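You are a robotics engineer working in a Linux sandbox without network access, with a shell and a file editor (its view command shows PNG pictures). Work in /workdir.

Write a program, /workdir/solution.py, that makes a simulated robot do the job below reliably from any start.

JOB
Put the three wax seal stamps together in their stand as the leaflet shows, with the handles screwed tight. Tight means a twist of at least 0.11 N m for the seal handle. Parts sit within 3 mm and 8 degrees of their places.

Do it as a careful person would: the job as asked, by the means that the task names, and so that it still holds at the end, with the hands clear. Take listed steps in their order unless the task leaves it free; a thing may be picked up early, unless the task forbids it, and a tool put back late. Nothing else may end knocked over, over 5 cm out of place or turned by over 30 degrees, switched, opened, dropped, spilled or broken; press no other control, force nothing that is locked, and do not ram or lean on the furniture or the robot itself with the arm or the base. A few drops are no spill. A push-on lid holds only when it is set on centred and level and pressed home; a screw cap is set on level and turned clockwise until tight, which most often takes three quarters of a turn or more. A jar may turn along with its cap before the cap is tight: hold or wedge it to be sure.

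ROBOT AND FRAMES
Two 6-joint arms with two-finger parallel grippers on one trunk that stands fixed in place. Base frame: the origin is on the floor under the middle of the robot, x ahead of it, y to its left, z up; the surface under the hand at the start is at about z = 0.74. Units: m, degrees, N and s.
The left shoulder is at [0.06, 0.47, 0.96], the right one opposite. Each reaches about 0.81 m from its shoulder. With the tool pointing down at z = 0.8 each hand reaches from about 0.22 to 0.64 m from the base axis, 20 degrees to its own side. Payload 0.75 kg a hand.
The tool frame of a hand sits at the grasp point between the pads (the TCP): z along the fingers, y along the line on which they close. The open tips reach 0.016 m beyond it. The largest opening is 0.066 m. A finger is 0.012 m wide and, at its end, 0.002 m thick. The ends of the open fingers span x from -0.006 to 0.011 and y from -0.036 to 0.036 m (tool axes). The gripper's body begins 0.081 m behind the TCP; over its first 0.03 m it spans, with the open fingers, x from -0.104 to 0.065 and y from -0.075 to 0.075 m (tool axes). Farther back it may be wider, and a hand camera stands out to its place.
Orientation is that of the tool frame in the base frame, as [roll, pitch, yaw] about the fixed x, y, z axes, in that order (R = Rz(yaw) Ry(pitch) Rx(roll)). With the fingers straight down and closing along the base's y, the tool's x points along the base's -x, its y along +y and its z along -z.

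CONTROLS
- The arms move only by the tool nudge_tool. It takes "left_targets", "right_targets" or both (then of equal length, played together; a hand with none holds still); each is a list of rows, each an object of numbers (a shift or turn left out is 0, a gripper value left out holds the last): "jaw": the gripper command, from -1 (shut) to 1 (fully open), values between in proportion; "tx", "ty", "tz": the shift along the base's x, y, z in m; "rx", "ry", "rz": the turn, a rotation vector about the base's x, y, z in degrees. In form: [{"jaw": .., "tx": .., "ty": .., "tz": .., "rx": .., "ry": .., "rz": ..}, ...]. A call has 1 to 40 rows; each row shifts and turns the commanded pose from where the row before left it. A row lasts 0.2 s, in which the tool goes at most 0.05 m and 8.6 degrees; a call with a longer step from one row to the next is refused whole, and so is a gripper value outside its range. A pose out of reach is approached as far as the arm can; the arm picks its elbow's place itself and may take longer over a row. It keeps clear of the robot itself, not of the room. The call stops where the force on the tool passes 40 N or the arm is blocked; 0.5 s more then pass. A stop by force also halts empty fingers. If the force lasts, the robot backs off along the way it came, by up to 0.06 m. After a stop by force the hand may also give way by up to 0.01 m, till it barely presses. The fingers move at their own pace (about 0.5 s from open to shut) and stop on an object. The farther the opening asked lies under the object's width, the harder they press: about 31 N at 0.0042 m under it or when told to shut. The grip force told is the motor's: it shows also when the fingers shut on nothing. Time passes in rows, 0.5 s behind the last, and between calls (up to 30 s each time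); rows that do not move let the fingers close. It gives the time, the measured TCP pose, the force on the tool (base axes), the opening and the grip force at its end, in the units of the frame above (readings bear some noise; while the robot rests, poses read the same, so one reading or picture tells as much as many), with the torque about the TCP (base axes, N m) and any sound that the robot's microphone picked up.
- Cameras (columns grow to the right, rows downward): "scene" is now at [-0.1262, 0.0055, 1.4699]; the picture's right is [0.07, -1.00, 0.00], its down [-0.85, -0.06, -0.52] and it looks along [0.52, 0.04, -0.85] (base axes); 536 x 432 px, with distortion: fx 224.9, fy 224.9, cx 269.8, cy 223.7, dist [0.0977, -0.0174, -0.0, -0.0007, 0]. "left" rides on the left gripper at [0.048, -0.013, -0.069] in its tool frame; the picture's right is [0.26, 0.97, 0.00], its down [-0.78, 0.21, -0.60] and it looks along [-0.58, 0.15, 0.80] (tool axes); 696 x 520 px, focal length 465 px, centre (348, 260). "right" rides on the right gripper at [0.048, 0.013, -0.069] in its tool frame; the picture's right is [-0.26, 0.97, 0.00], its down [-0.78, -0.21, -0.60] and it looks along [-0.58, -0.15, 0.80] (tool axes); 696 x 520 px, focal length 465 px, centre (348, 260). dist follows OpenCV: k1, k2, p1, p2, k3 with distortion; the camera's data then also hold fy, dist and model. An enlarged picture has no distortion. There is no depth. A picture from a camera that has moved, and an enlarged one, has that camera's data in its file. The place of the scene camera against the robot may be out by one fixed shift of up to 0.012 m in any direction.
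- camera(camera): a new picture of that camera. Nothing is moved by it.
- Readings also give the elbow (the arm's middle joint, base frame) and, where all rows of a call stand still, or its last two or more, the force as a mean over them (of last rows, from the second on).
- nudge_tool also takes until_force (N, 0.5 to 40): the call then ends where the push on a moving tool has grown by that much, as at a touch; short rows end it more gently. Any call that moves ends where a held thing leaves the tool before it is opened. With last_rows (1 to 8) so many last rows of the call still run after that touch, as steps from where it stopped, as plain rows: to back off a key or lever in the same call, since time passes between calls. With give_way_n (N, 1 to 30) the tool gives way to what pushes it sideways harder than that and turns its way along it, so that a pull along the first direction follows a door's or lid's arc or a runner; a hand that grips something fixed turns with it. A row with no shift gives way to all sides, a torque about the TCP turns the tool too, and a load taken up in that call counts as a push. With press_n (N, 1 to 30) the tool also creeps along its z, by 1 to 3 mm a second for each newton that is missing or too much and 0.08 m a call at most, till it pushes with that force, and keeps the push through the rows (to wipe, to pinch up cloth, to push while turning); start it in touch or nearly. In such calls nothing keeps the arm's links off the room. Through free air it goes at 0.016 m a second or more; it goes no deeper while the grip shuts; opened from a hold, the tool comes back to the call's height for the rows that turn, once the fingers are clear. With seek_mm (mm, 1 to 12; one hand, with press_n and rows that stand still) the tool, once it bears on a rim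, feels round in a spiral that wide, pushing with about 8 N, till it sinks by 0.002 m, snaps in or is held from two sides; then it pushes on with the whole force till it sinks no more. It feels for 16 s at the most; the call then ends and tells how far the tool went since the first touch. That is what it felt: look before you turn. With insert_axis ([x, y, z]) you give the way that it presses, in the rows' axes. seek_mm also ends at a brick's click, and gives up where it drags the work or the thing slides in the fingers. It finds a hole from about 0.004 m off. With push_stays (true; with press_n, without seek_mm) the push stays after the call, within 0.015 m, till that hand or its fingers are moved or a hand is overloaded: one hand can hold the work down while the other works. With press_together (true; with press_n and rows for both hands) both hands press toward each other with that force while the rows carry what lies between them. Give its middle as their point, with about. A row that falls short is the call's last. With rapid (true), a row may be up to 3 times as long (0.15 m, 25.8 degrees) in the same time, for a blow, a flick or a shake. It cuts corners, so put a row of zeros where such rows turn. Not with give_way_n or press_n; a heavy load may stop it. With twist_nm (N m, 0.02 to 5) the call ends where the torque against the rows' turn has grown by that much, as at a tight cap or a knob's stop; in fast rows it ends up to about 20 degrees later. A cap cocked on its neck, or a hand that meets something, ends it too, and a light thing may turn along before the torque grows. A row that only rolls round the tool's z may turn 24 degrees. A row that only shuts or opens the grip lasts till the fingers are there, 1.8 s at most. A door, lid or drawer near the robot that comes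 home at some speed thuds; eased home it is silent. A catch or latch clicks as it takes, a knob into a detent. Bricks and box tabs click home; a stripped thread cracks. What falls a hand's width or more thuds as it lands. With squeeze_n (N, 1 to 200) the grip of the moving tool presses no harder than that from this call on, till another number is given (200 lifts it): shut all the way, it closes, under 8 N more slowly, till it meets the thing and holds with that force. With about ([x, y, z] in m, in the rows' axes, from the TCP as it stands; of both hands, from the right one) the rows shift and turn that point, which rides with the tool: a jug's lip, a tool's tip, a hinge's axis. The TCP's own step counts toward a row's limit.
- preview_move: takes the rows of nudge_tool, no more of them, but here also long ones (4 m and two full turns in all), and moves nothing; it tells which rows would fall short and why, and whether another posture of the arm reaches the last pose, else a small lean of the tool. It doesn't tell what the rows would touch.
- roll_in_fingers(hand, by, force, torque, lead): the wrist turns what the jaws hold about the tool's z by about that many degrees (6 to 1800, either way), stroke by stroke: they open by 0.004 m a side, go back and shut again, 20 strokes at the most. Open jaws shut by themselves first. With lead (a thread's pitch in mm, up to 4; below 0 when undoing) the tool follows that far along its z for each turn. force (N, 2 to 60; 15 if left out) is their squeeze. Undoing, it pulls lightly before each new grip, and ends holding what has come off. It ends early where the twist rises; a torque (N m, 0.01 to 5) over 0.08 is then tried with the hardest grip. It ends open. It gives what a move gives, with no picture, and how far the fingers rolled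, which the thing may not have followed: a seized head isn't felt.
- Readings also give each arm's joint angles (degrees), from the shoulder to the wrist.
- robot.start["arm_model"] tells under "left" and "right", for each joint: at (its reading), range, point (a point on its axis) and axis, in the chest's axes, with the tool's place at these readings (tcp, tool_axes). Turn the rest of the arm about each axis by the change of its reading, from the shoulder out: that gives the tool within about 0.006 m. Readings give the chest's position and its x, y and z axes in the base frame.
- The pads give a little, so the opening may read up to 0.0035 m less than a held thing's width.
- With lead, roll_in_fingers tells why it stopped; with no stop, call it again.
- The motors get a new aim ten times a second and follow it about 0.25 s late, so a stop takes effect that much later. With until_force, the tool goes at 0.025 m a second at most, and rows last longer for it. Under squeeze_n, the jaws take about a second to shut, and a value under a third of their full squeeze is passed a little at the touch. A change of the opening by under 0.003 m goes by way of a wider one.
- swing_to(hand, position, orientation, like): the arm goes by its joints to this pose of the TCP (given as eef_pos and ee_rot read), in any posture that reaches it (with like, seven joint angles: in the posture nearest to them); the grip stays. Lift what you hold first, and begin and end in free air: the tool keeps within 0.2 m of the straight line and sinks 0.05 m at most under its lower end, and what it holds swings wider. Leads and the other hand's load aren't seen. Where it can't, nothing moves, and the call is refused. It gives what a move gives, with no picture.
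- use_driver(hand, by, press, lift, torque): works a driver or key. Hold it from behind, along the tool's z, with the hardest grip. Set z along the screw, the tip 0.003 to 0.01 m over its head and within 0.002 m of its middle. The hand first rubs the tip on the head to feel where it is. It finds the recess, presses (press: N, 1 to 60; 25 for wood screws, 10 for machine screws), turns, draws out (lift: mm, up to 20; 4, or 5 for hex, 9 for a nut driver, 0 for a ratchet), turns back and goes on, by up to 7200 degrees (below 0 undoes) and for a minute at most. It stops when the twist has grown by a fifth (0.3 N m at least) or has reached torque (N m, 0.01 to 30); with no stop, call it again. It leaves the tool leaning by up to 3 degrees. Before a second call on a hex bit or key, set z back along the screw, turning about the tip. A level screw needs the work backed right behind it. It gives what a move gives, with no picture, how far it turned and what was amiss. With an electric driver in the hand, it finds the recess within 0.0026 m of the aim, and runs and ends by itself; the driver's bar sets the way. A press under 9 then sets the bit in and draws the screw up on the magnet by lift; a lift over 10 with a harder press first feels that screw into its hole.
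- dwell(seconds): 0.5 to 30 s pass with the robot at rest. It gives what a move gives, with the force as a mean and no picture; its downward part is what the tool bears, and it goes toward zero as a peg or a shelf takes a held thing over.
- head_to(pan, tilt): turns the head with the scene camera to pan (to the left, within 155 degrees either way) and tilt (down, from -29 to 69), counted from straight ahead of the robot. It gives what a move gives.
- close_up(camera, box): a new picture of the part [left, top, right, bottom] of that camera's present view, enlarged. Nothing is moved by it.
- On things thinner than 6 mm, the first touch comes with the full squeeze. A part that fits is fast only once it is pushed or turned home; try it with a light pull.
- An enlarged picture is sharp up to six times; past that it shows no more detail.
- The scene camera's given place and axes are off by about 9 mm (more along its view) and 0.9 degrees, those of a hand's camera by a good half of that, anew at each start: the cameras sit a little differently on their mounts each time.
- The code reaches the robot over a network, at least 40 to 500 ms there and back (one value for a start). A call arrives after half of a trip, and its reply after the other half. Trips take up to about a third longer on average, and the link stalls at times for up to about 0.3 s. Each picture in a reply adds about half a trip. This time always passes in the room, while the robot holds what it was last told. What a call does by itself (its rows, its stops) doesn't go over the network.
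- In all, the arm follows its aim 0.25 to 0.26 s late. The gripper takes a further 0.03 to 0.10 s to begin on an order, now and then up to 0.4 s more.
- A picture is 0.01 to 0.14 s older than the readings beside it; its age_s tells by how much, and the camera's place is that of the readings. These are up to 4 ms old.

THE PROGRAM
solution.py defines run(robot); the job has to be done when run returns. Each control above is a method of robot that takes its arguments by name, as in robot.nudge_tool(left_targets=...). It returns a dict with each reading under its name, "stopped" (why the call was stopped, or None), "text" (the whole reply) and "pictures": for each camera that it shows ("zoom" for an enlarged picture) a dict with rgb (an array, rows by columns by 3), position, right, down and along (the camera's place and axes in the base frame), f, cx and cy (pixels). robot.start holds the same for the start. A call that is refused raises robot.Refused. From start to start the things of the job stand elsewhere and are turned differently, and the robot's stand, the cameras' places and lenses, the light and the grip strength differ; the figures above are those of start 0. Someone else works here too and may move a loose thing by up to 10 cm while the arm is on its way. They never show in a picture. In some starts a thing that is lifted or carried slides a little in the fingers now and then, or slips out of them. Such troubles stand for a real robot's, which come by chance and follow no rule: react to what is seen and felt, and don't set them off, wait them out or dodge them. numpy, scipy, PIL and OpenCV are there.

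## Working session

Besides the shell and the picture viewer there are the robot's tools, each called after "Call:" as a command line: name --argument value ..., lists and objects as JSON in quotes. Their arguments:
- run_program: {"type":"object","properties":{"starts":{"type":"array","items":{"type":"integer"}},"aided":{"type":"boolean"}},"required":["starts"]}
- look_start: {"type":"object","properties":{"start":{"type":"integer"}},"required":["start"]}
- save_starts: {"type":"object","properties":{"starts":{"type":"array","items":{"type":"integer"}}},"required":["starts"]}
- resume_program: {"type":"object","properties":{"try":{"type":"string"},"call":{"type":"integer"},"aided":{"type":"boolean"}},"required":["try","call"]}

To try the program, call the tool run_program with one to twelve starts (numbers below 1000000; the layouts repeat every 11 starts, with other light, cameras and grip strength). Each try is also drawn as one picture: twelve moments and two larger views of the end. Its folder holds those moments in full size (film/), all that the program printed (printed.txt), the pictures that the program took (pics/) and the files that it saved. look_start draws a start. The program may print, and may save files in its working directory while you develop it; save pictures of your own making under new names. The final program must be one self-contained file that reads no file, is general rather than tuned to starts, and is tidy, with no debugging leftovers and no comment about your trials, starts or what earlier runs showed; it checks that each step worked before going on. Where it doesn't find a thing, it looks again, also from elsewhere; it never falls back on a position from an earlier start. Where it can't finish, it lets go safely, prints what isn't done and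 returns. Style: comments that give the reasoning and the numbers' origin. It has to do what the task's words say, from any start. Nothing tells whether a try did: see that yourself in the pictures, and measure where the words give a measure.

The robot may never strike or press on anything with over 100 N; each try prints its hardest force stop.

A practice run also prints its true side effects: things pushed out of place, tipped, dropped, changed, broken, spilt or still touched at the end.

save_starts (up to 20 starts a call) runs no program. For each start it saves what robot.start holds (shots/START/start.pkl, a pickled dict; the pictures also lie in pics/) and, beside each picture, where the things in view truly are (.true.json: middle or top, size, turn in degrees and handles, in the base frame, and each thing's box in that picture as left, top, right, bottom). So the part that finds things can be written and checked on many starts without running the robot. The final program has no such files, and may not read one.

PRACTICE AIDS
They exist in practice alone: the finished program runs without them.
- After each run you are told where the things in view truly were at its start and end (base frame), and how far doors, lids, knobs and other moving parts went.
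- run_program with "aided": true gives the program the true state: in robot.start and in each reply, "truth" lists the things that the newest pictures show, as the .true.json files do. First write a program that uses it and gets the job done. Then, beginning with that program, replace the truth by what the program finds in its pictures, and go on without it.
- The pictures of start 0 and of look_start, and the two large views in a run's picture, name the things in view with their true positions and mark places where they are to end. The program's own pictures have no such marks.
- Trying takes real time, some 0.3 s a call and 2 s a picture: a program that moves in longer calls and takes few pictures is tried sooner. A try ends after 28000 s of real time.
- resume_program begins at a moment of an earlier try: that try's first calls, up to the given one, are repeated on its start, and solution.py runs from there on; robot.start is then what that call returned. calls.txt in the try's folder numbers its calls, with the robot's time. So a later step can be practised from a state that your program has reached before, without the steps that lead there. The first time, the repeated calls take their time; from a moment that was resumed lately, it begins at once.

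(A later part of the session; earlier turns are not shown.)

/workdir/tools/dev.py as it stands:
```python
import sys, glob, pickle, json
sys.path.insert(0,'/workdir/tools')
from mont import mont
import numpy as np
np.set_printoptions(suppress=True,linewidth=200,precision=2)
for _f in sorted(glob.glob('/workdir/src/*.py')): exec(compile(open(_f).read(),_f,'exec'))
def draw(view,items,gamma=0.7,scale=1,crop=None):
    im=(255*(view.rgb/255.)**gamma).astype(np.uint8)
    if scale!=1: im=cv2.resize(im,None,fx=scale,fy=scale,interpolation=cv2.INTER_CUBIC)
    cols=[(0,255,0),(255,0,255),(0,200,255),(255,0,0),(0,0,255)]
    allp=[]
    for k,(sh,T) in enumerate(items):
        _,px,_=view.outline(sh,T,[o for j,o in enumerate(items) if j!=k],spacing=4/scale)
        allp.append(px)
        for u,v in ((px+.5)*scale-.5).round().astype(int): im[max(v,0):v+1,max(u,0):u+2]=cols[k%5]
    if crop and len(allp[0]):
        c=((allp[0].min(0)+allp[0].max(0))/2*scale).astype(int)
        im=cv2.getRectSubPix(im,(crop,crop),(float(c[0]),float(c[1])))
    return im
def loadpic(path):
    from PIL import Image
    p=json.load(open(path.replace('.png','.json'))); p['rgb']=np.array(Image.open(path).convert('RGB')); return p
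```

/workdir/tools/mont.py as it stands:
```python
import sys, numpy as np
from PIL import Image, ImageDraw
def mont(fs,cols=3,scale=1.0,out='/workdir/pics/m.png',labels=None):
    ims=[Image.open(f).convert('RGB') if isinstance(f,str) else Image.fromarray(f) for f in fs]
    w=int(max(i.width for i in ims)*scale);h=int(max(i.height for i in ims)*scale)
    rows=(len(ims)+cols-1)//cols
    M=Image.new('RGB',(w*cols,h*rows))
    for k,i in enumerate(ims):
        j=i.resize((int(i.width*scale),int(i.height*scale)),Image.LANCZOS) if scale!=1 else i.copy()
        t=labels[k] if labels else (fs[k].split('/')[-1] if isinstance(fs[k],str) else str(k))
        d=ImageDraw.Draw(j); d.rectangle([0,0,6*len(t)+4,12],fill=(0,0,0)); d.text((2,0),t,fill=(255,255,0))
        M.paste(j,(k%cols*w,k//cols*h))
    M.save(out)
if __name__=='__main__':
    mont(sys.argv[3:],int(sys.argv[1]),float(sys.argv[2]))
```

```bash
cd /workdir && cat src/i_job.py
```

```text
# ---------------------------------------------------------------- the job

SQUEEZE = 24          # N; about the most that the fingers give
TIGHT = 0.11          # N m, from the task
MOST_TRIES = 12       # transfers and attempts spent on one seat
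HOVER = 12 * MM       # how far over its destination a part is first looked at; more than it slides in the fingers


class Trouble(Exception):
    """A step didn't come out as it should."""


class Job:
    def __init__(self, robot):
        self.world = world = World(robot)
        self.belief, self.arms, self.stand = world.belief, world.arms, world.stand
        dies = [Seat([die], self.stand, None, (0, y, POCKET_FLOOR), STAND_TOP - POCKET_FLOOR)
                for die, (y, _, _) in zip(world.dies, STAMPS)]
        collars = [Seat(world.collars, self.stand, die, UP * BOSS, STUD - BOSS) for die in dies]
        # A handle slides 3 mm onto the stud before the thread begins.
        handles = [Seat([handle], self.stand, collar, UP * (STUD - 3 * MM), 3 * MM, threaded=True)
                   for handle, collar in zip(world.handles, collars)]
        # The leaflet's order. The middle handle goes first, as the outer ones would hem in its strokes.
        self.seats = [row[k] for row, order in ((dies, (0, 2, 1)), (collars, (0, 2, 1)), (handles, (1, 0, 2))) for k in order]
        self.upset = False

    # ------------------------------------------------ moving about

    def other(self, arm):
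        return self.arms[1 - self.arms.index(arm)]

    def travel(self, arm, goal):
        arm.parked = False
        arm.go(*Room(self.world).add_hand(self.other(arm)).route(arm, goal))

    def park(self, arm):
        """Takes the hand to its own side, out of the other's way and out of the scene camera's view."""
        place = pose(DOWN, (0.3, 0.42 * arm.sign, 0.98))
        if not arm.parked and arm.aim is not None:
            self.travel(arm, place)
        if not arm.synced:
            arm.swing(place)
        arm.parked = True

    def back_off(self, arm):
        arm.go(arm.straight(arm.pose(), backed(arm.pose(), APPROACH), 12 * MM))

    def lift(self, arm, by):
        arm.go(arm.straight(arm.pose(), arm.raised(arm.pose(), by), 8 * MM))

    def lower(self, arm, height):
        """Lowers the held part till it bears, and tells how far above that height it came to rest."""
        tool = arm.pose()
        way = arm.straight(tool, shifted(tool, UP * (height - 2 * MM - arm.load.pose()[2, 3])), 3 * MM)
        Move(arm).through(way).press(1.5, rows=2).wait(1).run()
        return arm.load.pose()[2, 3] - height

    # ------------------------------------------------ looking

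    def take_post(self, arm, target, azimuth, lean, distance=0.25):
        """Turns a hand's camera on the target; False if there is no room for that."""
        tool = Room(self.world).add_hand(self.other(arm)).viewpoint(arm, target, azimuth, lean, distance)
        if tool is not None:
            if arm.width < OPENING - 5 * MM:
                Move(arm).open(OPENING).run()
            self.travel(arm, tool)
        return tool is not None

    def overlook(self):
        for arm in self.arms:
            self.park(arm)
        return self.world.overlook(np.array(list(itertools.product(*WORK_AREA.T, (TABLE, TABLE + 0.06)))))

    def begin(self):
        """Finds the stand and the parts, and how far the arms and their cameras lie off their readings."""
        world = self.world
        for tilt in (48, 54, 42):   # the first has the work area in the middle of the picture
            world.link.call("head_to", pan=0, tilt=tilt)
            search = Search(world, self.overlook())
            search.large(self.stand, (0.5, 0.62))
            if self.stand.found:
                break
        else:
            raise Trouble("the stand is nowhere in sight")
        world.board.put(self.stand, BOARD_FROM_STAND, covariance([MM, MM, 0.2 * MM], np.array([0.05, 0.05, 0.4]) * DEG))
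        world.see(search.shot, world.board)
        search.take_stock()
        search.large(world.leaflet, (0.75, 0.85))
        search.parts()
        for arm in self.arms:
            if not (world.find_mount(arm) or world.find_mount(arm)):
                raise Trouble(f"the {arm.name} camera doesn't show the fingers")
            middle = apply(self.stand.pose(), UP * STAND_TOP)
            for turn, lean in ((25, 0), (-25, 25)):
                if self.take_post(arm, middle, heading(middle - arm.shoulder) + arm.sign * turn * DEG, lean * DEG):
                    shot = world.shoot(arm)
                    if world.see(shot, self.stand):
                        world.see(shot, world.board)
            self.park(arm)
        self.search()

    def survey(self):
        """Checks from above that the loose parts are still in their places, and looks for those that aren't."""
        shot = self.overlook()
        self.world.see(shot, self.stand)
        for part in self.world.parts:
            if part.loose:
                self.belief.loosen(part, covariance([MM, MM, 0], [0, 0, 2 * DEG]))
                part.found = bool(self.world.see(shot, part))
        Search(self.world, shot).parts()

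    def search(self):
        """Looks with the hands' cameras for parts that the scene camera doesn't show."""
        for x, y in itertools.product((0.64, 0.48, 0.32), (0.08, -0.08, 0.3, -0.28)):
            if all(part.found for part in self.world.parts):
                return
            arm, target = self.arms[y < 0], np.array([x, y, self.world.table])
            self.park(self.other(arm))
            if self.take_post(arm, target, heading(target - arm.shoulder), 0, 0.3):
                shot = self.world.shoot(arm)
                self.world.see(shot, self.stand)
                Search(self.world, shot).parts()

    def lose(self, part, why):
        """Forgets where a part is, and with it those that sat on it."""
        part.found = False
        for seat in self.seats:
            if seat.part is part or seat.part and seat.below and not seat.below.part:
                seat.part.found, seat.part, seat.done = False, None, False
        raise Trouble(f"the {part} {why}")

    def see_stamp(self, shot, seat):
        """Learns where the stand is, and the parts that are in place under this seat."""
        self.world.see(shot, self.stand)
        for below in dict.fromkeys((seat.die, seat.below)) if seat.below else ():
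            if self.world.see(shot, below.part) is False:
                self.lose(below.part, "has left its seat")

    def see_load(self, shot, arm):
        """Learns how the part sits in the fingers, where it may have slid or turned."""
        part = arm.load
        for shift, turn in ((MM, 2 * DEG), (5 * MM, 12 * DEG)):
            self.belief.loosen(part, covariance(shift * np.array([1, 0.1, 1]), turn * np.array([0.2, 1, 0.2]),
                                                about=part.local[:3, 2] * part.kind.grip))
            if self.world.see(shot, part, least=0.35):
                return
        raise Trouble(f"the {part} doesn't show in the fingers")

    # ------------------------------------------------ picking up and putting down

    def reach_for(self, arm, part, axes, opening, seat=None):
        """Brings the open fingers round a part, looking twice on the way. False if it proves to be hemmed in."""
        world, planned = self.world, part.pose()

        def goal():
            turn = 0 if seat else rotvec(part.pose()[:3, :3] @ planned[:3, :3].T)[2]
            return gripping(grip_point(part.kind, (seat or part).pose()), rz(turn) @ axes)

        def look():
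            shot = world.shoot(arm)
            if seat:
                self.see_stamp(shot, seat)
            if not world.see(shot, part):
                self.lose(part, "isn't where it was")
            return shot

        self.park(self.other(arm))
        Move(arm).open(opening).run()
        self.travel(arm, backed(goal(), APPROACH))
        if part.loose:
            self.belief.loosen(part, covariance([2 * MM, 2 * MM, 0.2 * MM], [0, 0, 3 * DEG]))
        shot = look()
        for thing in [self.stand] + world.parts:
            if thing is not part and thing.loose and norm((thing.pose() - planned)[:3, 3]) < 0.15:
                if world.see(shot, thing) is False and thing is not self.stand:
                    self.lose(thing, "isn't where it was")
        if max(Room(world, part).crowding(arm, goal(), opening).values()) >= BLOCKED:
            return False
        lined_up = backed(goal(), APPROACH - 10 * MM)
        arm.go(np.vstack([arm.straight(arm.pose(), lined_up, 10 * MM), arm.straight(lined_up, goal(), 8 * MM)]))
        look()
        for _ in range(2):
            if norm(apply(goal(), PAD) - apply(arm.pose(), PAD)) > 1.3 * MM:
                arm.go(arm.straight(arm.pose(), goal(), 4 * MM))
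        return True

    def check_grip(self, arm, part):
        if not -4.5 * MM < arm.width - part.kind.width < 7 * MM:   # the pads give by up to 3.5 mm
            arm.load = None
            self.lose(part, "isn't in the fingers")

    def pick(self, plan):
        arm, part = plan.arm, plan.part
        if not self.reach_for(arm, part, plan.axes, plan.opening):
            return False
        Move(arm).shut().run(squeeze_n=SQUEEZE)
        self.check_grip(arm, part)
        # The pads push the part into the middle between them, and turn it square to them.
        T = inv(arm.pose()) @ part.pose()
        grip, axis = apply(T, UP * part.kind.grip) * [1, 0, 1], unit(T[:3, 2] * [1, 0, 1])
        askew = np.cross(T[:3, 2], axis)
        axes = np.array([np.cross([0, 1, 0], axis), [0, 1, 0], axis]).T
        part.put(arm, pose(rot(askew) @ T[:3, :3], grip - axis * part.kind.grip),
                 covariance(np.array([1, 0.4, 1]) * MM, [DEG + 0.6 * norm(askew), 2 * DEG, 3 * DEG], axes, axis * part.kind.grip))
        arm.load = part
        self.lift(arm, 25 * MM)
        self.check_grip(arm, part)
        return True

    def put(self, plan):
        """Takes the held part to its seat, or to a spot on the way; anew if it has slid in the fingers."""
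        arm, part, seat = plan.arm, plan.part, plan.seat
        for _ in range(3):
            before = part.local
            target, seated = plan.destination(before)
            if target is None:
                raise Trouble(f"there is no room to put the {part} down")
            self.travel(arm, shifted(target @ inv(before), UP * (HOVER + seated * seat.entry)))
            self.check_grip(arm, part)
            shot = self.world.shoot(arm)
            self.see_load(shot, arm)
            if norm(change(part.local, before)[3:]) < 5 * DEG:
                break
        if seated:
            self.see_stamp(shot, seat)
            self.insert(arm, seat, inv(seat.pose()) @ target)
        else:
            self.set_down(arm, target)

    def release(self, arm, base, T, doubt):
        """Lets go, draws back, and returns a shot of the part, which is expected at T."""
        part, arm.load = arm.load, None
        part.put(base, T, doubt)
        Move(arm).press(0).open(part.kind.width + SPARE).run()
        self.back_off(arm)
        return self.world.shoot(arm)

    def set_down(self, arm, target):
        part = arm.load
        arm.go(arm.straight(arm.pose(), shifted(target @ inv(part.local), UP * 6 * MM), 6 * MM))
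        self.lower(arm, target[2, 3])
        T, upright = part.pose(), lean_of(target) < 45 * DEG
        T = pose(rot(np.cross(T[:3, 2], UP)) @ T[:3, :3] if upright else T[:3, :3], T[:3, 3])
        T[2, 3] -= apply(T, part.shape.points)[:, 2].min()
        tilt = 0.3 * DEG if upright else 5 * DEG
        shot = self.release(arm, None, T, covariance([3 * MM, 3 * MM, 0.3 * MM if upright else MM], [tilt, tilt, 6 * DEG]))
        if not self.world.see(shot, part):
            self.lose(part, "didn't stay where it was put")

    def insert(self, arm, seat, spin):
        """Lines the part up with its seat, turned by `spin`, and lowers it in."""
        part, helper = arm.load, self.other(arm)
        # A camera tells distance badly, and can't see a handle's foot under the fingers. So the other
        # hand watches from the side.
        watched = self.take_post(helper, apply(seat.pose(), UP * seat.entry),
                                 heading(-arm.pose()[:3, 0]) + arm.sign * 90 * DEG, 30 * DEG)

        def goal():
            return shifted(seat.pose() @ spin, UP * (seat.entry + 4 * MM)) @ inv(part.local)

        def watch():
            if watched:
                shot = self.world.shoot(helper, zoom=2.5)
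                self.see_stamp(shot, seat)
                self.world.see(shot, part)

        for _ in range(3):
            arm.go(arm.straight(arm.pose(), goal(), 4 * MM))
            if seat.below:   # a die has play in its pocket
                self.belief.loosen(seat.base, covariance([0.3 * MM, 0.3 * MM, 0], [0, 0, DEG]))
            shot = self.world.shoot(arm)
            self.see_stamp(shot, seat)
            self.see_load(shot, arm)
            watch()
            if norm(change(goal(), arm.pose())[3:]) > 1.2 * DEG:
                arm.go(arm.straight(arm.pose(), goal(), 4 * MM))
            arm.trim(part.local[:3, 3], seat.pose()[:3, 3], 0.4 * MM)
            self.lower(arm, seat.pose()[2, 3])
            if seat.threaded:
                watch()
            off = (part.pose() - seat.pose())[:3, 3]
            if off[2] < min(seat.entry / 2, 4 * MM) and norm(off[:2]) < 3 * MM:
                break
            self.lift(arm, seat.entry + 4 * MM - off[2])
        else:
            raise Trouble(f"the {part} doesn't go into its seat")
        if seat.threaded:   # a first stroke before letting go, so that the thread holds it upright
            self.park(helper)
            ring = pose(rz(AZIMUTHS), part.pose()[:3, 3]) @ shifted(arm.pose(), -part.pose()[:3, 3])
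            steps = max(1, sweeps(Room(self.world).costs(arm, ring, part.kind.width + SPARE))[0])
            Move(arm).through(inverse(arm.shoulder, ring[:-steps - 1:-1]), down=2).wait(1).run()
            seat.turned, seat.twists = steps * STEP, []
        shot = self.release(arm, seat.base, seat.local @ spin, covariance([0.7 * MM, 0.7 * MM, 2 * MM], 2.5 * DEG))
        self.see_stamp(shot, seat)
        if not self.world.see(shot, part):
            self.lose(part, "didn't stay in its seat")
        off = change(part.local, seat.local @ spin)
        if norm(off[:2]) > 2.5 * MM or off[2] > 2 * MM or norm(off[3:5]) > 6 * DEG:
            part.put(None, shifted(part.pose(), -UP * self.world.table), covariance(MM, 2 * DEG))
            raise Trouble(f"the {part} sits askew")
        seat.part, seat.done = part, not seat.threaded
        if seat.done:   # it lies flat on what carries it
            part.put(seat.base, nudged(seat.local @ spin, off * [1, 1, 0, 0, 0, 1]),
                     covariance([0.3 * MM, 0.3 * MM, 0.1 * MM], np.array([0.2, 0.2, 1]) * DEG))

    # ------------------------------------------------ screwing

    def screw(self, seat):
        """Turns a handle home in strokes. The hand leans, so it swings round the handle's axis to do that."""
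        part, world = seat.part, self.world
        opening, room = part.kind.width + SPARE / 2, Room(world, part)
        tools = gripping(grip_point(part.kind, seat.pose())).swapaxes(0, 1)
        costs = np.array([room.costs(arm, tools, opening, 0) for arm in self.arms])
        steps = sweeps(costs)
        mean = sum(np.where(k <= steps, np.roll(costs, k, -1), 0) for k in range(17)) / (steps + 1).clip(1)
        total = mean + 40 / steps.clip(0.01) + 0.2 * np.array([room.costs(arm, tools, opening) for arm in self.arms])
        best = cheapest(total)
        arm, axes, steps = self.arms[best[0]], tools[best[1:]][:3, :3], steps[best]
        if steps < 3 or not self.reach_for(arm, part, axes, opening, seat):
            raise Trouble(f"there is no room to turn the {part}")
        while not self.is_tight(seat):
            if seat.turned > 2700 * DEG:
                raise Trouble(f"the {part} doesn't get tight")
            arc = inverse(arm.shoulder, gripping(grip_point(part.kind, seat.pose()), rz(-AZIMUTHS[:steps + 1]) @ axes))
            Move(arm).shut().through(arc[1:], down=1).wait(1).run(squeeze_n=SQUEEZE)
            self.check_grip(arm, part)
            seat.turned += steps * STEP
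            seat.twists.append(arm.reading("torque")[2])
            Move(arm).press(0).open(opening).through(arc[-2::-1]).wait(1).run()
            if len(seat.twists) % 4 == 0:
                self.see_handle(world.shoot(arm), seat)
        self.back_off(arm)
        self.see_handle(world.shoot(arm), seat)
        seat.done = True

    def see_handle(self, shot, seat):
        self.belief.loosen(self.stand, covariance([0.3 * MM, 0.3 * MM, 0], [0, 0, 0.2 * DEG]))
        self.belief.loosen(seat.base, covariance([0.3 * MM, 0.3 * MM, 0], [0, 0, 2 * DEG]))
        self.belief.loosen(seat.part, covariance([0.2 * MM, 0.2 * MM, 2 * MM], [0.5 * DEG, 0.5 * DEG, 0]))
        self.see_stamp(shot, seat)
        if not self.world.see(shot, seat.part):
            self.lose(seat.part, "has left its stud")

    def is_tight(self, seat):
        return seat.turned > 1900 * DEG

    # ------------------------------------------------ the order of things

    def plan_for(self, part, avoid=()):
        return Plan(self.world, part, next(seat for seat in self.seats if part in seat.parts and not seat.part), avoid)

    def next_move(self, seat):
        """The plan for this seat's part, or for a part that has to be moved before it."""
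        plans = [Plan(self.world, part, seat) for part in seat.parts if part.loose]
        if not plans:
            seat.tries += MOST_TRIES // 2
            raise Trouble(f"no {seat.kind.name} is in sight")
        costs = [plan.choose() for plan in plans]
        plan, cost = plans[np.argmin(costs)], min(costs)
        for part in self.world.parts:   # one that lies behind the seat is fetched while it can be
            if part.loose and part is not plan.part and norm((part.pose() - seat.pose())[:3, 3]) < 0.15:
                early = self.plan_for(part)
                later, now = early.choose(filled=seat), early.choose(aside=True)
                if now < later:
                    plan, cost = early, now
                    break
        avoid = []
        while np.isfinite(cost) and len(avoid) < 3:
            blockers = plan.blockers()
            if not blockers:
                return plan
            avoid.append(plan.part.pose()[:3, 3])
            plan = self.plan_for(blockers[0], avoid)
            cost = plan.choose(aside=True)
        seat.tries += MOST_TRIES // 2
        raise Trouble(f"the {plan.part} is out of reach")

    def transfer(self, plan):
        grip = plan.arm, plan.axes
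        plan.part.failed_grips.append(grip)
        if self.pick(plan):
            self.put(plan)
            plan.part.failed_grips.clear()

    def recover(self):
        """After trouble: gets the hands clear and empty, and takes stock."""
        for arm in self.arms:
            if arm.load and arm.width < arm.load.kind.width - 4.5 * MM:
                arm.load.found, arm.load = False, None
            if arm.load:
                self.lift(arm, 30 * MM)
            elif not arm.parked:
                Move(arm).open(max(arm.width + SPARE / 2, 36 * MM)).run()
                self.back_off(arm)
        for arm in self.arms:
            if not arm.load or not arm.synced:
                self.park(arm)
        for arm in self.arms:
            if arm.load:
                plan = self.plan_for(arm.load)
                plan.arm = arm
                self.put(plan)
        self.survey()
        self.search()

    def assemble(self):
        for _ in range(80):
            waiting = [seat for seat in self.seats
                       if not seat.done and seat.tries < MOST_TRIES and (not seat.below or seat.below.done)]
            try:
                if self.upset:
                    self.recover()
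                    self.upset = False
                elif not waiting:
                    return
                else:
                    seat = waiting[0]
                    seat.tries += 1
                    if seat.part:
                        self.screw(seat)
                    else:
                        self.transfer(self.next_move(seat))
            except (Trouble, Halted) as trouble:
                print(f"Trouble: {trouble}.")
                self.upset = True


def run(robot):
    job = Job(robot)
    try:
        job.begin()
        job.assemble()
    except (Trouble, Halted) as trouble:
        print(f"Stopped: {trouble}.")
    for arm in job.arms:
        job.park(arm)
    undone = [seat.kind.name for seat in job.seats if not seat.done]
    print("Not done: " + ", ".join(undone) if undone else "All three stamps stand assembled and tight.")
```

```bash
cd /workdir && cat exp/hook.py tools/mock.py; cat mk.sh; cat tools/case.py tools/replay.py; ls exp tools runs cases
```

```text
# ======== dev hooks
import pickle, time, traceback, io, functools
np.set_printoptions(suppress=True,linewidth=200,precision=2)
U=np.r_[[1e3]*3,[1/DEG]*3]
LOG=[]; NP=[0]; NC=[0]; NPIC=[0]; NOW=[0.0]; OUT=open('dbg.txt','w'); JOB=[None]; TRUTH={}; RESUME=None
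def say(*a): print('[%d %.0fs]'%(NC[0],NOW[0]),*a,file=OUT,flush=True)
def slim(r):
    r=dict(r); r['pictures']={k:{a:b for a,b in p.items() if a!='rgb'} for k,p in r.get('pictures',{}).items()}; return r
_call=Link.call
def call(self,name,**k):
    try: r=_call(self,name,**k)
    except Exception as e: say('REFUSED',name,e); raise
    NC[0]+=1; NOW[0]=r.get('time',NOW[0]); NPIC[0]+=len(r.get('pictures',{}))
    if 'truth' in r: TRUTH['now']=r['truth']
    j=JOB[0]
    LOG.append((name,k,slim(r),time.time(),[(a.aim,a.error(),a.q) for a in j.arms] if j else None))
    if r.get('stopped'): say('STOP',r['stopped'])
    for l in r['text'].split('\n'):
        if any(w in l.lower() for w in('sound','heard','click','thud','crack')): say('TEXT',l)
    return r
Link.call=call
NAMES={'square seal die':'square die','hexagonal seal die':'hexagonal die','oblong seal die':'oblong die','seal collar':'collar','seal handle':'handle','seal stand':'stand'}
def truth_of(thing):
    c=apply(thing.pose(),thing.kind.middle)
    ts=[t for t in TRUTH.get('now',[]) if NAMES.get(t['name'],'?') in thing.kind.name]
    return min(ts,key=lambda t:norm(np.array(t['centre'])-c),default=None)
def versus(thing):
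    t=truth_of(thing)
    if t is None or thing.kind is STAND: return ''
    return 'err %s tilt %.0f/%s yaw %.0f/%s'%(((apply(thing.pose(),thing.kind.middle)-t['centre'])*1e3).round(1),lean_of(thing.pose())/DEG,t.get('tilt'),heading(thing.pose()[:3,0])/DEG,t.get('yaw'))
def overlay(view,shape,Ts,others):
    im=(255*(view.rgb/255.)**.7).astype(np.uint8)
    for T,col in zip(Ts,((255,0,255),(0,255,0))):
        for u,v in view.outline(shape,T,others,spacing=5)[1].round().astype(int): im[v:v+1,u:u+2]=col
    return im
_fit=World.fit
def fit(self,shot,thing,*a,**k):
    T,_,S=self.belief.expect(self.relation(shot,thing)); t=time.process_time()
    f=_fit(self,shot,thing,*a,**k); NP[0]+=1
    C=shot.camera(self.belief.value)
    self.last='#%d %s %s sup %.2f n %d sur %.1f d %s %.1fs'%(NP[0],shot.arm.name[0] if shot.arm else 's',thing,f.support,f.count,f.surprise,(change(C@f.T,C@T)*U).round(1),time.process_time()-t)
    if f.count and (shot.arm or f.support<.4): cv2.imwrite('fit%03d.jpg'%NP[0],overlay(shot.view,thing.shape,(T,f.T),self.in_front(shot,thing))[...,::-1],[1,85])
    return f
World.fit=fit
_see=World.see
def see(self,shot,thing,*a,**k):
    r=_see(self,shot,thing,*a,**k); say('    see',r,self.last,versus(thing) if r else ''); return r
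World.see=see
def desc(arm):
    T=arm.pose(); az=heading(-np.cross(UP,T[:3,1])); lean=np.arctan2(T[:3,2]@[np.cos(az),np.sin(az),0],-T[2,2])
    return '%s %s az%.0f l%.0f bend%.0f w%.1f F%s M%s'%(arm.name[0],(T[:3,3]*1e3).round(1),az/DEG,lean/DEG,(arm.q[2]-CRANK)/DEG,arm.width*1e3,np.array(arm.reading('wrist_force')).round(0),np.array(arm.reading('torque')))
def show(x):
    if isinstance(x,Arm): return x.name
    if isinstance(x,Thing): return str(x)
    if isinstance(x,Seat): return 'seat '+x.kind.name
    if isinstance(x,Plan): return 'plan %s %s direct %s'%(x.part,x.part.pose()[:3,3].round(3).tolist(),x.direct)
    if isinstance(x,float): return '%.4f'%x
    return str(x) if isinstance(x,(bool,int,str,type(None))) else '.'
def traced(cls,name):
    f=getattr(cls,name)
    @functools.wraps(f)
    def g(self,*a,**k):
        t=time.process_time()
        if name in('screw','insert','set_down','recover','survey','search','transfer','take_post'): say(name,*map(show,a))
        try: r=f(self,*a,**k)
        except (Trouble,Halted) as e: say(' ',name,'RAISED',e); raise
        arm=next((x for x in (self,)+a if isinstance(x,Arm)),None)
        say(' ',name,'->',show(r),desc(arm) if arm else '','cpu %.1f'%(time.process_time()-t)); return r
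    setattr(cls,name,g)
for n in 'next_move transfer reach_for pick lower set_down insert screw recover survey search take_post release'.split(): traced(Job,n)
traced(Arm,'trim')
_tight=Job.is_tight
def is_tight(self,seat):
    r=_tight(self,seat); t=truth_of(seat.part); say('  stroke %.0f'%(seat.turned/DEG),np.array(seat.twists[-1:]),r,t and (t['centre'],t.get('yaw'))); return r
Job.is_tight=is_tight
class Pk(pickle.Pickler):
    def persistent_id(s,x):
        if isinstance(x,type) and globals().get(x.__name__) is x and x.__name__!='Rotation': return ('g',x.__name__)
        if isinstance(x,Kind): return ('k',x.name)
        if isinstance(x,Shape): return ('s',next(k.name for k in KINDS() if k.shape is x))
        if x is JOB[0].world.link.robot: return ('r','')
def KINDS(): return [STAND,BOARD,LEAFLET,COLLAR]+[k for s in STAMPS for k in s[1:]]
def load(path,robot):
    class Up(pickle.Unpickler):
        def persistent_load(s,p):
            if p[0]=='g': return globals()[p[1]]
            if p[0]=='r': return robot
            k=next(k for k in KINDS() if k.name==p[1]); return k if p[0]=='k' else k.shape
    return Up(open(path,'rb')).load()
def checkpoint(job):
    r=job.world.link.reading; job.world.link.reading=slim(r)
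    Pk(open('state%04d.pkl'%NC[0],'wb')).dump(job); job.world.link.reading=r
for n in('next_move','screw'):
    def g(self,*a,_f=getattr(Job,n)):
        checkpoint(self); pickle.dump(LOG,open('log.pkl','wb')); return _f(self,*a)
    setattr(Job,n,g)
_init=Job.__init__
def init(self,robot):
    if RESUME:
        d='/workdir/runs/%s/'%RESUME[0]
        class R:
            start=pickle.load(open(d+'start.pkl','rb'))
            def __getattr__(s,n): return getattr(robot,n)
        r=R(); vars(self).update(vars(load(d+'state%04d.pkl'%RESUME[1],r))); NC[0]=RESUME[1]; self.begin=lambda:None
        pickle.dump(r.start,open('start.pkl','wb'))
    else:
        _init(self,robot); pickle.dump(robot.start,open('start.pkl','wb'))
    JOB[0]=self
Job.__init__=init
Job.__getstate__=lambda s:{k:v for k,v in vars(s).items() if k!='begin'}
_run=run
def run(robot):
    try: _run(robot)
    except Exception: say(traceback.format_exc()); print('EXC',traceback.format_exc()[-300:])
    finally: pickle.dump(LOG,open('log.pkl','wb')); print('sim %.0f s, %d calls, %d pictures, cpu %.0f'%(NOW[0],NC[0],NPIC[0],time.process_time()))
import sys,time,traceback; sys.path.insert(0,'/workdir/tools')
import dev
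from dev import *
VERB=int(__import__('os').environ.get('V',0))
class Mock:
    class Refused(Exception): pass
    def __init__(s,start,poses,seed=0,moves=0,slips=0):
        s.start=dict(start); s.T=dict(enumerate(poses)); s.rng=np.random.default_rng(seed); s.t=0; s.pics=0; s.log=[]; s.moves=moves; s.slips=slips; s.hits=set()
def setq(arm,q):
    T=forward(arm.shoulder,q); r=arm.link.reading
    r[arm.name+'_eef_pos']=T[:3,3]; r[arm.name+'_ee_rot']=Rotation.from_matrix(T[:3,:3]).as_euler('xyz',degrees=True)
def things(w): return [w.stand,w.board,w.leaflet]+w.parts
def tp(m,i):
    T=m.T[i]
    return T[0].pose()@T[1] if isinstance(T,tuple) else T
def note(m,*a):
    m.log.append(' '.join(map(str,a)))
def desc(arm,axes=None):
    T=arm.pose(); q=arm.q/DEG; az=heading(np.cross(T[:3,1],UP)*-1 if 0 else -np.cross(UP,T[:3,1]))
    lean=np.arctan2(T[:3,2]@[np.cos(az),np.sin(az),0],-T[2,2])
    return '%s az%.0f l%.0f b%.0f'%(arm.name[0],az/DEG,lean/DEG,q[2]-CRANK/DEG)
_aim=Move._aim
def aim(self,taut):
    n=len(self.rows); _aim(self,taut)
    self.rows[-1]['q']=self.q.copy()
Move._aim=aim
def settle(m,w,kind,T):
    st=m.T[0]; c=apply(T,kind.middle)
    if lean_of(T)<(10 if 'handle' in kind.name else 40)*DEG: R=rot(np.cross(T[:3,2],UP))@T[:3,:3]
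    elif lean_of(T)>75*DEG: R=T[:3,:3]
    else: R=rz(heading(T[:3,2]))@kind.rests[-1][0][:3,:3]
    l=apply(inv(st),T[:3,3])
    if abs(l[0])<.002 and min(abs(l[1]-y) for y in(-.06,0,.06))<.002:
        return pose(R,np.r_[T[:3,3][:2],st[2,3]+POCKET_FLOOR+(0 if kind.period else BOSS if kind is COLLAR else STUD-.003)])
    b=apply(inv(m.T[1]),c); z=.749 if abs(b[0])<.1 and abs(b[1])<.265 else .74
    return shifted(kind.resting(R),np.r_[c[:2],z])
def run_(self,**o):
    arm=self.arm; m=arm.link.robot; w=m.w; th=things(w); m.t+=.7
    for r in self.rows:
        m.t+=.2
        held=[i for i,T in m.T.items() if isinstance(T,tuple) and T[0] is arm]
        if 'q' in r:
            q=r['q']; assert np.isfinite(q).all()
            if q[2]-CRANK<20*DEG or q[4]<8*DEG or q[4]>125*DEG or abs(q[3])>170*DEG or abs(q[5])>172*DEG: m.hits.add('LIMIT %s'%(q/DEG).round(-1))
            setq(arm,q)
            room=Room.__new__(Room); room.table=.74
            room.obstacles={'%s%d'%(th[i],i):(th[i].kind.solids,T) for i,T in m.T.items() if not isinstance(T,tuple)}
            room.add_hand([a for a in w.arms if a is not arm][0])
            b=hand_balls(arm,arm.width+(.004 if arm.width<.03 and arm.load is None else 0))
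            for o_,sh in room.leeway(arm.pose()[None],b).items():
                if sh.min()<=0 and not(arm.width<.028 and not held and 'handle' in str(o_)): m.hits.add('HIT %s by %s at %s'%(o_,arm.name,arm.pose()[:3,3].round(2)))
            if held and m.slips and arm.pose()[2,3]>.83 and m.rng.random()<.01 and 'handle' not in str(th[held[0]]):
                i=held[0]; m.slips-=1; T=tp(m,i); T=pose(rz(m.rng.random()*6.3)@th[i].kind.rests[m.rng.choice([0,-1])][0][:3,:3],T[:3,3]+m.rng.normal(size=3)*.02)
                m.T[i]=settle(m,w,th[i].kind,T); note(m,'SLIP',th[i],m.T[i][:3,3].round(3),int(lean_of(m.T[i])/DEG)); arm.link.reading[arm.name+'_gripper_width']=0.; arm.synced=False
                raise Halted('left the tool')
        if 'jaw' in r:
            wd=(r['jaw']+1)/2*OPENING; m.t+=.6
            if wd==0:
                for i in range(3,12):
                    if not isinstance(m.T[i],tuple) and norm(apply(m.T[i],UP*th[i].kind.grip)-apply(arm.pose(),PAD))<.007:
                        wd=th[i].kind.width-.001
                        if not any(s.part is th[i] for s in m.job.seats):
                            note(m,'pick',th[i],m.T[i][:2,3].round(2),'t%d'%(lean_of(m.T[i])/DEG),desc(arm)); m.T[i]=(arm,inv(arm.pose())@m.T[i])
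            else:
                for i in held:
                    T=tp(m,i); m.T[i]=settle(m,w,th[i].kind,T); m.log[-1]+=' -> %s t%d %s'%(m.T[i][:2,3].round(2),lean_of(T)/DEG,desc(arm))
            arm.link.reading[arm.name+'_gripper_width']=wd
Move.run=run_
def swing(self,T): setq(self,inverse(self.shoulder,T)); self.aim=T; self.synced=True
Arm.swing=swing
Link.call=lambda s,n,**k:None
def shoot(self,arm=None,zoom=1): self.link.robot.pics+=1; return Shot(None,None,arm)
World.shoot=shoot; World.overlook=lambda s,p:shoot(s); World.find_mount=lambda s,a:True
def see(self,shot,thing,least=0,tries=0):
    m=self.link.robot; th=things(self); i=th.index(thing)
    if thing.kind.width and thing.loose and m.moves and shot.arm is not None and norm(shot.arm.pose()[:3,3]-m.T[i][:3,3])<.07 and m.rng.random()<.1:
        for _ in range(50):
            d=m.rng.uniform(.04,.1)*unit(np.r_[m.rng.normal(size=2),0]); T=shifted(m.T[i],d); p=T[:3,3]
            if all(norm((p-m.T[j][:3,3])[:2])>.04 for j in range(3,12) if j!=i and not isinstance(m.T[j],tuple)) and beyond(self.stand,p)>.03 and abs(beyond(self.board,p))>.018 and min(norm((p-a.shoulder)[:2]) for a in self.arms)<.7 and p[0]>.25 and p[0]<self.leaflet.pose()[0,3]-.04:
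                m.T[i]=settle(m,self,thing.kind,T); m.moves-=1; note(m,'MOVED',thing,p.round(2)); break
    T=tp(m,i)
    if norm((T-thing.pose())[:3,3])>.015: return False
    base=thing.base.pose() if thing.base is not None else pose(p=UP*self.table)
    if thing.kind.width and not thing.kind.period and thing.base is not None:   # spin can't be seen
        L=thing.pose(); T=pose(rot(np.cross(L[:3,2],T[:3,2]))@L[:3,:3],T[:3,3])
    self.belief.value[thing]=inv(base)@T; return True
World.see=see
class FS:
    def __init__(s,w,shot): s.w=w; s.shot=shot
    def take_stock(s): pass
    def large(s,t,xs): t.put(None,shifted(s.w.link.robot.T[things(s.w).index(t)],-UP*.74),np.eye(6)*1e-6)
    def parts(s):
        for t in s.w.parts:
            if not t.found:
                m=s.w.link.robot; i=things(s.w).index(t); T=m.T[i]
                if t.kind is COLLAR and lean_of(T)>.5 and T[:3,2]@(T[:3,3]-m.T[1][:3,3])<0: m.T[i]=T@pose(ry(np.pi),UP*COLLAR_LENGTH)
                s.large(t,0)
dev.Search=FS
_screw=Job.screw
def screw(self,seat):
    _screw(self,seat); note(self.world.link.robot,'   screw',seat.part,len(seat.twists),'strokes',desc([a for a in self.arms if not a.parked][0]))
Job.screw=screw
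def lower(self,arm,h,_l=Job.lower):
    _l(self,arm,h); setq(arm,inverse(arm.shoulder,shifted(arm.pose(),UP*.002))); return 0
Job.lower=lower
_nm=Job.next_move
def nm(self,seat):
    p=_nm(self,seat); note(self.world.link.robot,'[%.1f]'%p.choose(aside=not p.direct)); return p
Job.next_move=nm
_post=Job.take_post
def post_(self,*a):
    r=_post(self,*a)
    if not r: note(self.world.link.robot,'NOPOST')
    return r
Job.take_post=post_
def play(s,seed=0,moves=0,slips=0,edit=None):
    start,poses=pickle.load(open(f'/workdir/tools/lay{s}.pkl','rb'))
    if edit: poses=edit(poses)
    m=Mock(start,poses,seed,moves,slips); job=Job(m); m.w=job.world; m.job=job; t=time.time()
    dev.print=lambda *a:note(m,*a)
    try: job.begin(); job.assemble()
    except Exception: note(m,traceback.format_exc())
    undone=[x.kind.name for x in job.seats if not x.done]
    n=sum(l.startswith('pick') for l in m.log)
    print('L%d seed %d'%(s%11,seed),'UNDONE %s'%undone if undone else 'ok','picks',n,'sim %.0f pics %d cpu %.0f'%(m.t,m.pics,time.time()-t),sorted(m.hits)[:4],flush=True)
    if VERB or undone: print('\n'.join('    '+l for l in m.log).replace(']\n    pick','] pick'))
if __name__=='__main__':
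    for s in map(int,sys.argv[1:]): play(s)
#!/bin/bash
cat src/*.py exp/hook.py "$@" > solution.py
import sys,time,os; sys.path.insert(0,'/workdir/tools')
import dev
from dev import *
U=np.r_[[1e3]*3,[1/DEG]*3]
KINDS=[STAND,BOARD,LEAFLET,COLLAR]+[k for s in STAMPS for k in s[1:]]
_starts={}
def unpickle(path,run):
    if run not in _starts: _starts[run]=type('R',(),{'start':pickle.load(open(f'/workdir/runs/{run}/start.pkl','rb'))})()
    class Up(pickle.Unpickler):
        def persistent_load(s,p):
            if p[0]=='g': return getattr(dev,p[1])
            if p[0]=='r': return _starts[run]
            k=next(k for k in KINDS if k.name==p[1]); return k if p[0]=='k' else k.shape
    return Up(open(path,'rb')).load()
_view={}
def case(run,n):
    c=unpickle(f'/workdir/cases/{run}/{n:04d}.pkl',run)
    if c['file'] not in _view: _view.clear(); _view[c['file']]=View(loadpic(c['file']))
    view,arm=_view[c['file']],c['arm']; q=inverse(arm.shoulder,view.told@inv(arm.told_mount))
    shot=Shot(view,lambda v:forward(arm.shoulder,q+arm.error(v))@v[arm.name,'mount'],arm)
    return c['job'],c['job'].world,shot,c['thing'],c
def numbers(run): return sorted(int(f[:4]) for f in os.listdir(f'/workdir/cases/{run}') if f[:4].isdigit())
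def over(w,shot,thing,Ts,crop=None):
    view=shot.view; im=(255*(view.rgb/255.)**.7).astype(np.uint8)
    for T,col in zip(Ts,((0,255,0),(255,0,255),(0,200,255))):
        for u,v in view.outline(thing.shape,T,w.in_front(shot,thing),spacing=4)[1].round().astype(int): im[v:v+1,u:u+2]=col
    return im
# replays a run with its own solution.py and dumps one case per see(): cases/RUN/NNN.pkl
import sys,os,glob,pickle,importlib.util,numpy as np
from PIL import Image
run=sys.argv[1]; upto=int(sys.argv[2]) if len(sys.argv)>2 else 10**9
d='/workdir/runs/'+run; out='/workdir/cases/'+run; os.makedirs(out,exist_ok=True); os.chdir(out)
L=pickle.load(open(d+'/log.pkl','rb')); files=sorted((f for f in glob.glob(d+'/pics/*.png') if not os.path.basename(f).startswith('000')),key=lambda f:int(os.path.basename(f).split('_')[0]))
s=importlib.util.spec_from_file_location('x',d+'/solution.py'); m=importlib.util.module_from_spec(s); s.loader.exec_module(m)
class R:
    start=pickle.load(open(d+'/start.pkl','rb')); i=0; k=0; last=[]
    class Refused(Exception): pass
    def __getattr__(s,n):
        def f(**k):
            if s.i>=min(len(L),upto): os._exit(0)
            name,args,r=L[s.i][:3]; s.i+=1
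            assert name==n,(s.i,name,n)
            r=dict(r); r['pictures']={c:dict(p) for c,p in r['pictures'].items()}
            for c,p in r['pictures'].items():
                p['rgb']=np.array(Image.open(files[s.k]).convert('RGB')); s.last.append(files[s.k]); s.k+=1
            return r
        return f
robot=R(); see=m.World.see; m.checkpoint=lambda j:None; m.cv2.imwrite=lambda *a:None
shoot=m.World.shoot
def sh(self,arm,*a,**k):
    s=shoot(self,arm,*a,**k); s.file=robot.last[-1]; return s
m.World.shoot=sh
def see_(self,shot,thing,*a,**k):
    if shot.arm:
        j=m.JOB[0]; r=self.link.reading; self.link.reading=m.slim(r)
        m.Pk(open('%04d.pkl'%(m.NP[0]+1),'wb')).dump(dict(job=j,thing=thing,arm=shot.arm,file=shot.file,call=m.NC[0],truth=m.TRUTH.get('now'))); self.link.reading=r
    return see(self,shot,thing,*a,**k)
m.World.see=see_
m.run(robot)
cases:
020_start1
020_start2
020_start6
020_start9

exp:
base.py
e10.py
e21.py
e22.py
e23.py
e3.py
e3b.py
e4.py
e5.py
e6.py
e7.py
e8.py
e9.py
hook.py
hook_old.py
lib6.py

runs:
002_start1
003_start0
004_start0
005_start0
005_start6
006_start17
006_start7
007_start12
007_start7
007_start9
008_start12
008_start7
008_start9
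009_start1
009_start6
010_start1
011_start1
012_start1
013_start1
014_start1
015_start1
016_start1
017_start22
017_start23
017_start24
017_start25
017_start26
017_start27
018_start28
018_start29
018_start30
018_start31
018_start32
019_start24
019_start28
020_start1
020_start2
020_start6
020_start9
021_start1
021_start6
022_start1
023_start1

tools:
a21.py
a21b.py
a21c.py
a22.py
a23.py
aim.py
an1.py
an2.py
an3.py
an4.py
an5.py
an6.py
body.py
c1.py
c2.py
c3.py
calls.py
case.py
dev.py
g1.py
g2.py
g3.py
g4.py
g5.py
g6.py
g7.py
g8.py
geo.py
k1.py
k2.py
lay.py
lay22.pkl
lay23.pkl
lay24.pkl
lay25.pkl
lay26.pkl
lay27.pkl
lay28.pkl
lay29.pkl
lay30.pkl
lay31.pkl
lay32.pkl
lg.sh
mock.py
mont.py
p1.py
p2.py
replay.py
sv.py
t1.py
t2.py
tr.py
tr2.py
```

```bash
cd /workdir; cat exp/e23.py | head -80; cat tools/dev.py
```

```text
def run(robot):
    job=Job(robot); w=job.world; out=[]
    try:
        for a in job.arms: job.park(a)
        a=job.arms[0]; e=np.eye(6)
        def row(B):
            d=change(B,a.aim); d=np.r_[d[:3].round(4),(d[3:]/DEG).round(2)]
            a.aim=nudged(a.aim,np.r_[d[:3],d[3:]*DEG]); return dict(zip(('tx','ty','tz','rx','ry','rz'),d.tolist()))
        def joint(A,d): return forward(a.shoulder,inverse(a.shoulder,A)+np.array(d)*DEG)
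        def send(tag,poses):
            r=w.link.call('nudge_tool',left_targets=[row(B) for B in poses])
            out.append((tag,a.aim,a.q,r['left_joint angles'],r['left_eef_pos'],r['left_ee_rot'],r['left_elbow']))
        def series(tag,A,d,n,wig,first):
            send(tag+'0',[nudged(A,d*first*k/3) for k in (1,2,3)])
            for k in range(1,n+1):
                B=nudged(A,d*(first+k)); send(tag,([joint(B,wig)] if wig is not None else [])+[B])
        T=pose(leaning(0,20*DEG),(.5003,.4702,.9004)); a.swing(T)
        send('x',[shifted(T,UP*.005*k) for k in range(1,9)]+[shifted(T,UP*.005*k) for k in range(7,-1,-1)]+[T,joint(T,-e[1]*1.0)]); A=a.aim
        series('tyS',A,e[1]*.0002,20,-e[1]*.7,30); send('x',[A])
        series('tyR',A,e[1]*.0002,20,e[5]*2.5,30); send('x',[A])
        series('rxS',A,e[3]*.1*DEG,20,-e[1]*.7,30); send('x',[A]); send('x',[T])
        series('rx',T,e[3]*.07*DEG,30,None,43); send('x',[T])
        T=pose(leaning(-40*DEG,22*DEG),(.54,.08,.88)); a.go(a.between(a.q,inverse(a.shoulder,shifted(T,UP*.02)))); a.go(a.straight(a.pose(),T,.004))
        A=joint(a.aim,-e[1]*1.0); send('x',[A])
        for k in list(range(1,15))+list(range(13,-10,-1)):
            B=joint(A,e[4]*.12*k); send('pS',[joint(B,-e[1]*.7),B])
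    except Exception: say(traceback.format_exc()); print('EXC')
    pickle.dump(out,open('out.pkl','wb'))
import sys, glob, pickle, json
sys.path.insert(0,'/workdir/tools')
from mont import mont
import numpy as np
np.set_printoptions(suppress=True,linewidth=200,precision=2)
for _f in sorted(glob.glob('/workdir/src/*.py')): exec(compile(open(_f).read(),_f,'exec'))
def draw(view,items,gamma=0.7,scale=1,crop=None):
    im=(255*(view.rgb/255.)**gamma).astype(np.uint8)
    if scale!=1: im=cv2.resize(im,None,fx=scale,fy=scale,interpolation=cv2.INTER_CUBIC)
    cols=[(0,255,0),(255,0,255),(0,200,255),(255,0,0),(0,0,255)]
    allp=[]
    for k,(sh,T) in enumerate(items):
        _,px,_=view.outline(sh,T,[o for j,o in enumerate(items) if j!=k],spacing=4/scale)
        allp.append(px)
        for u,v in ((px+.5)*scale-.5).round().astype(int): im[max(v,0):v+1,max(u,0):u+2]=cols[k%5]
    if crop and len(allp[0]):
        c=((allp[0].min(0)+allp[0].max(0))/2*scale).astype(int)
        im=cv2.getRectSubPix(im,(crop,crop),(float(c[0]),float(c[1])))
    return im
def loadpic(path):
    from PIL import Image
    p=json.load(open(path.replace('.png','.json'))); p['rgb']=np.array(Image.open(path).convert('RGB')); return p
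```

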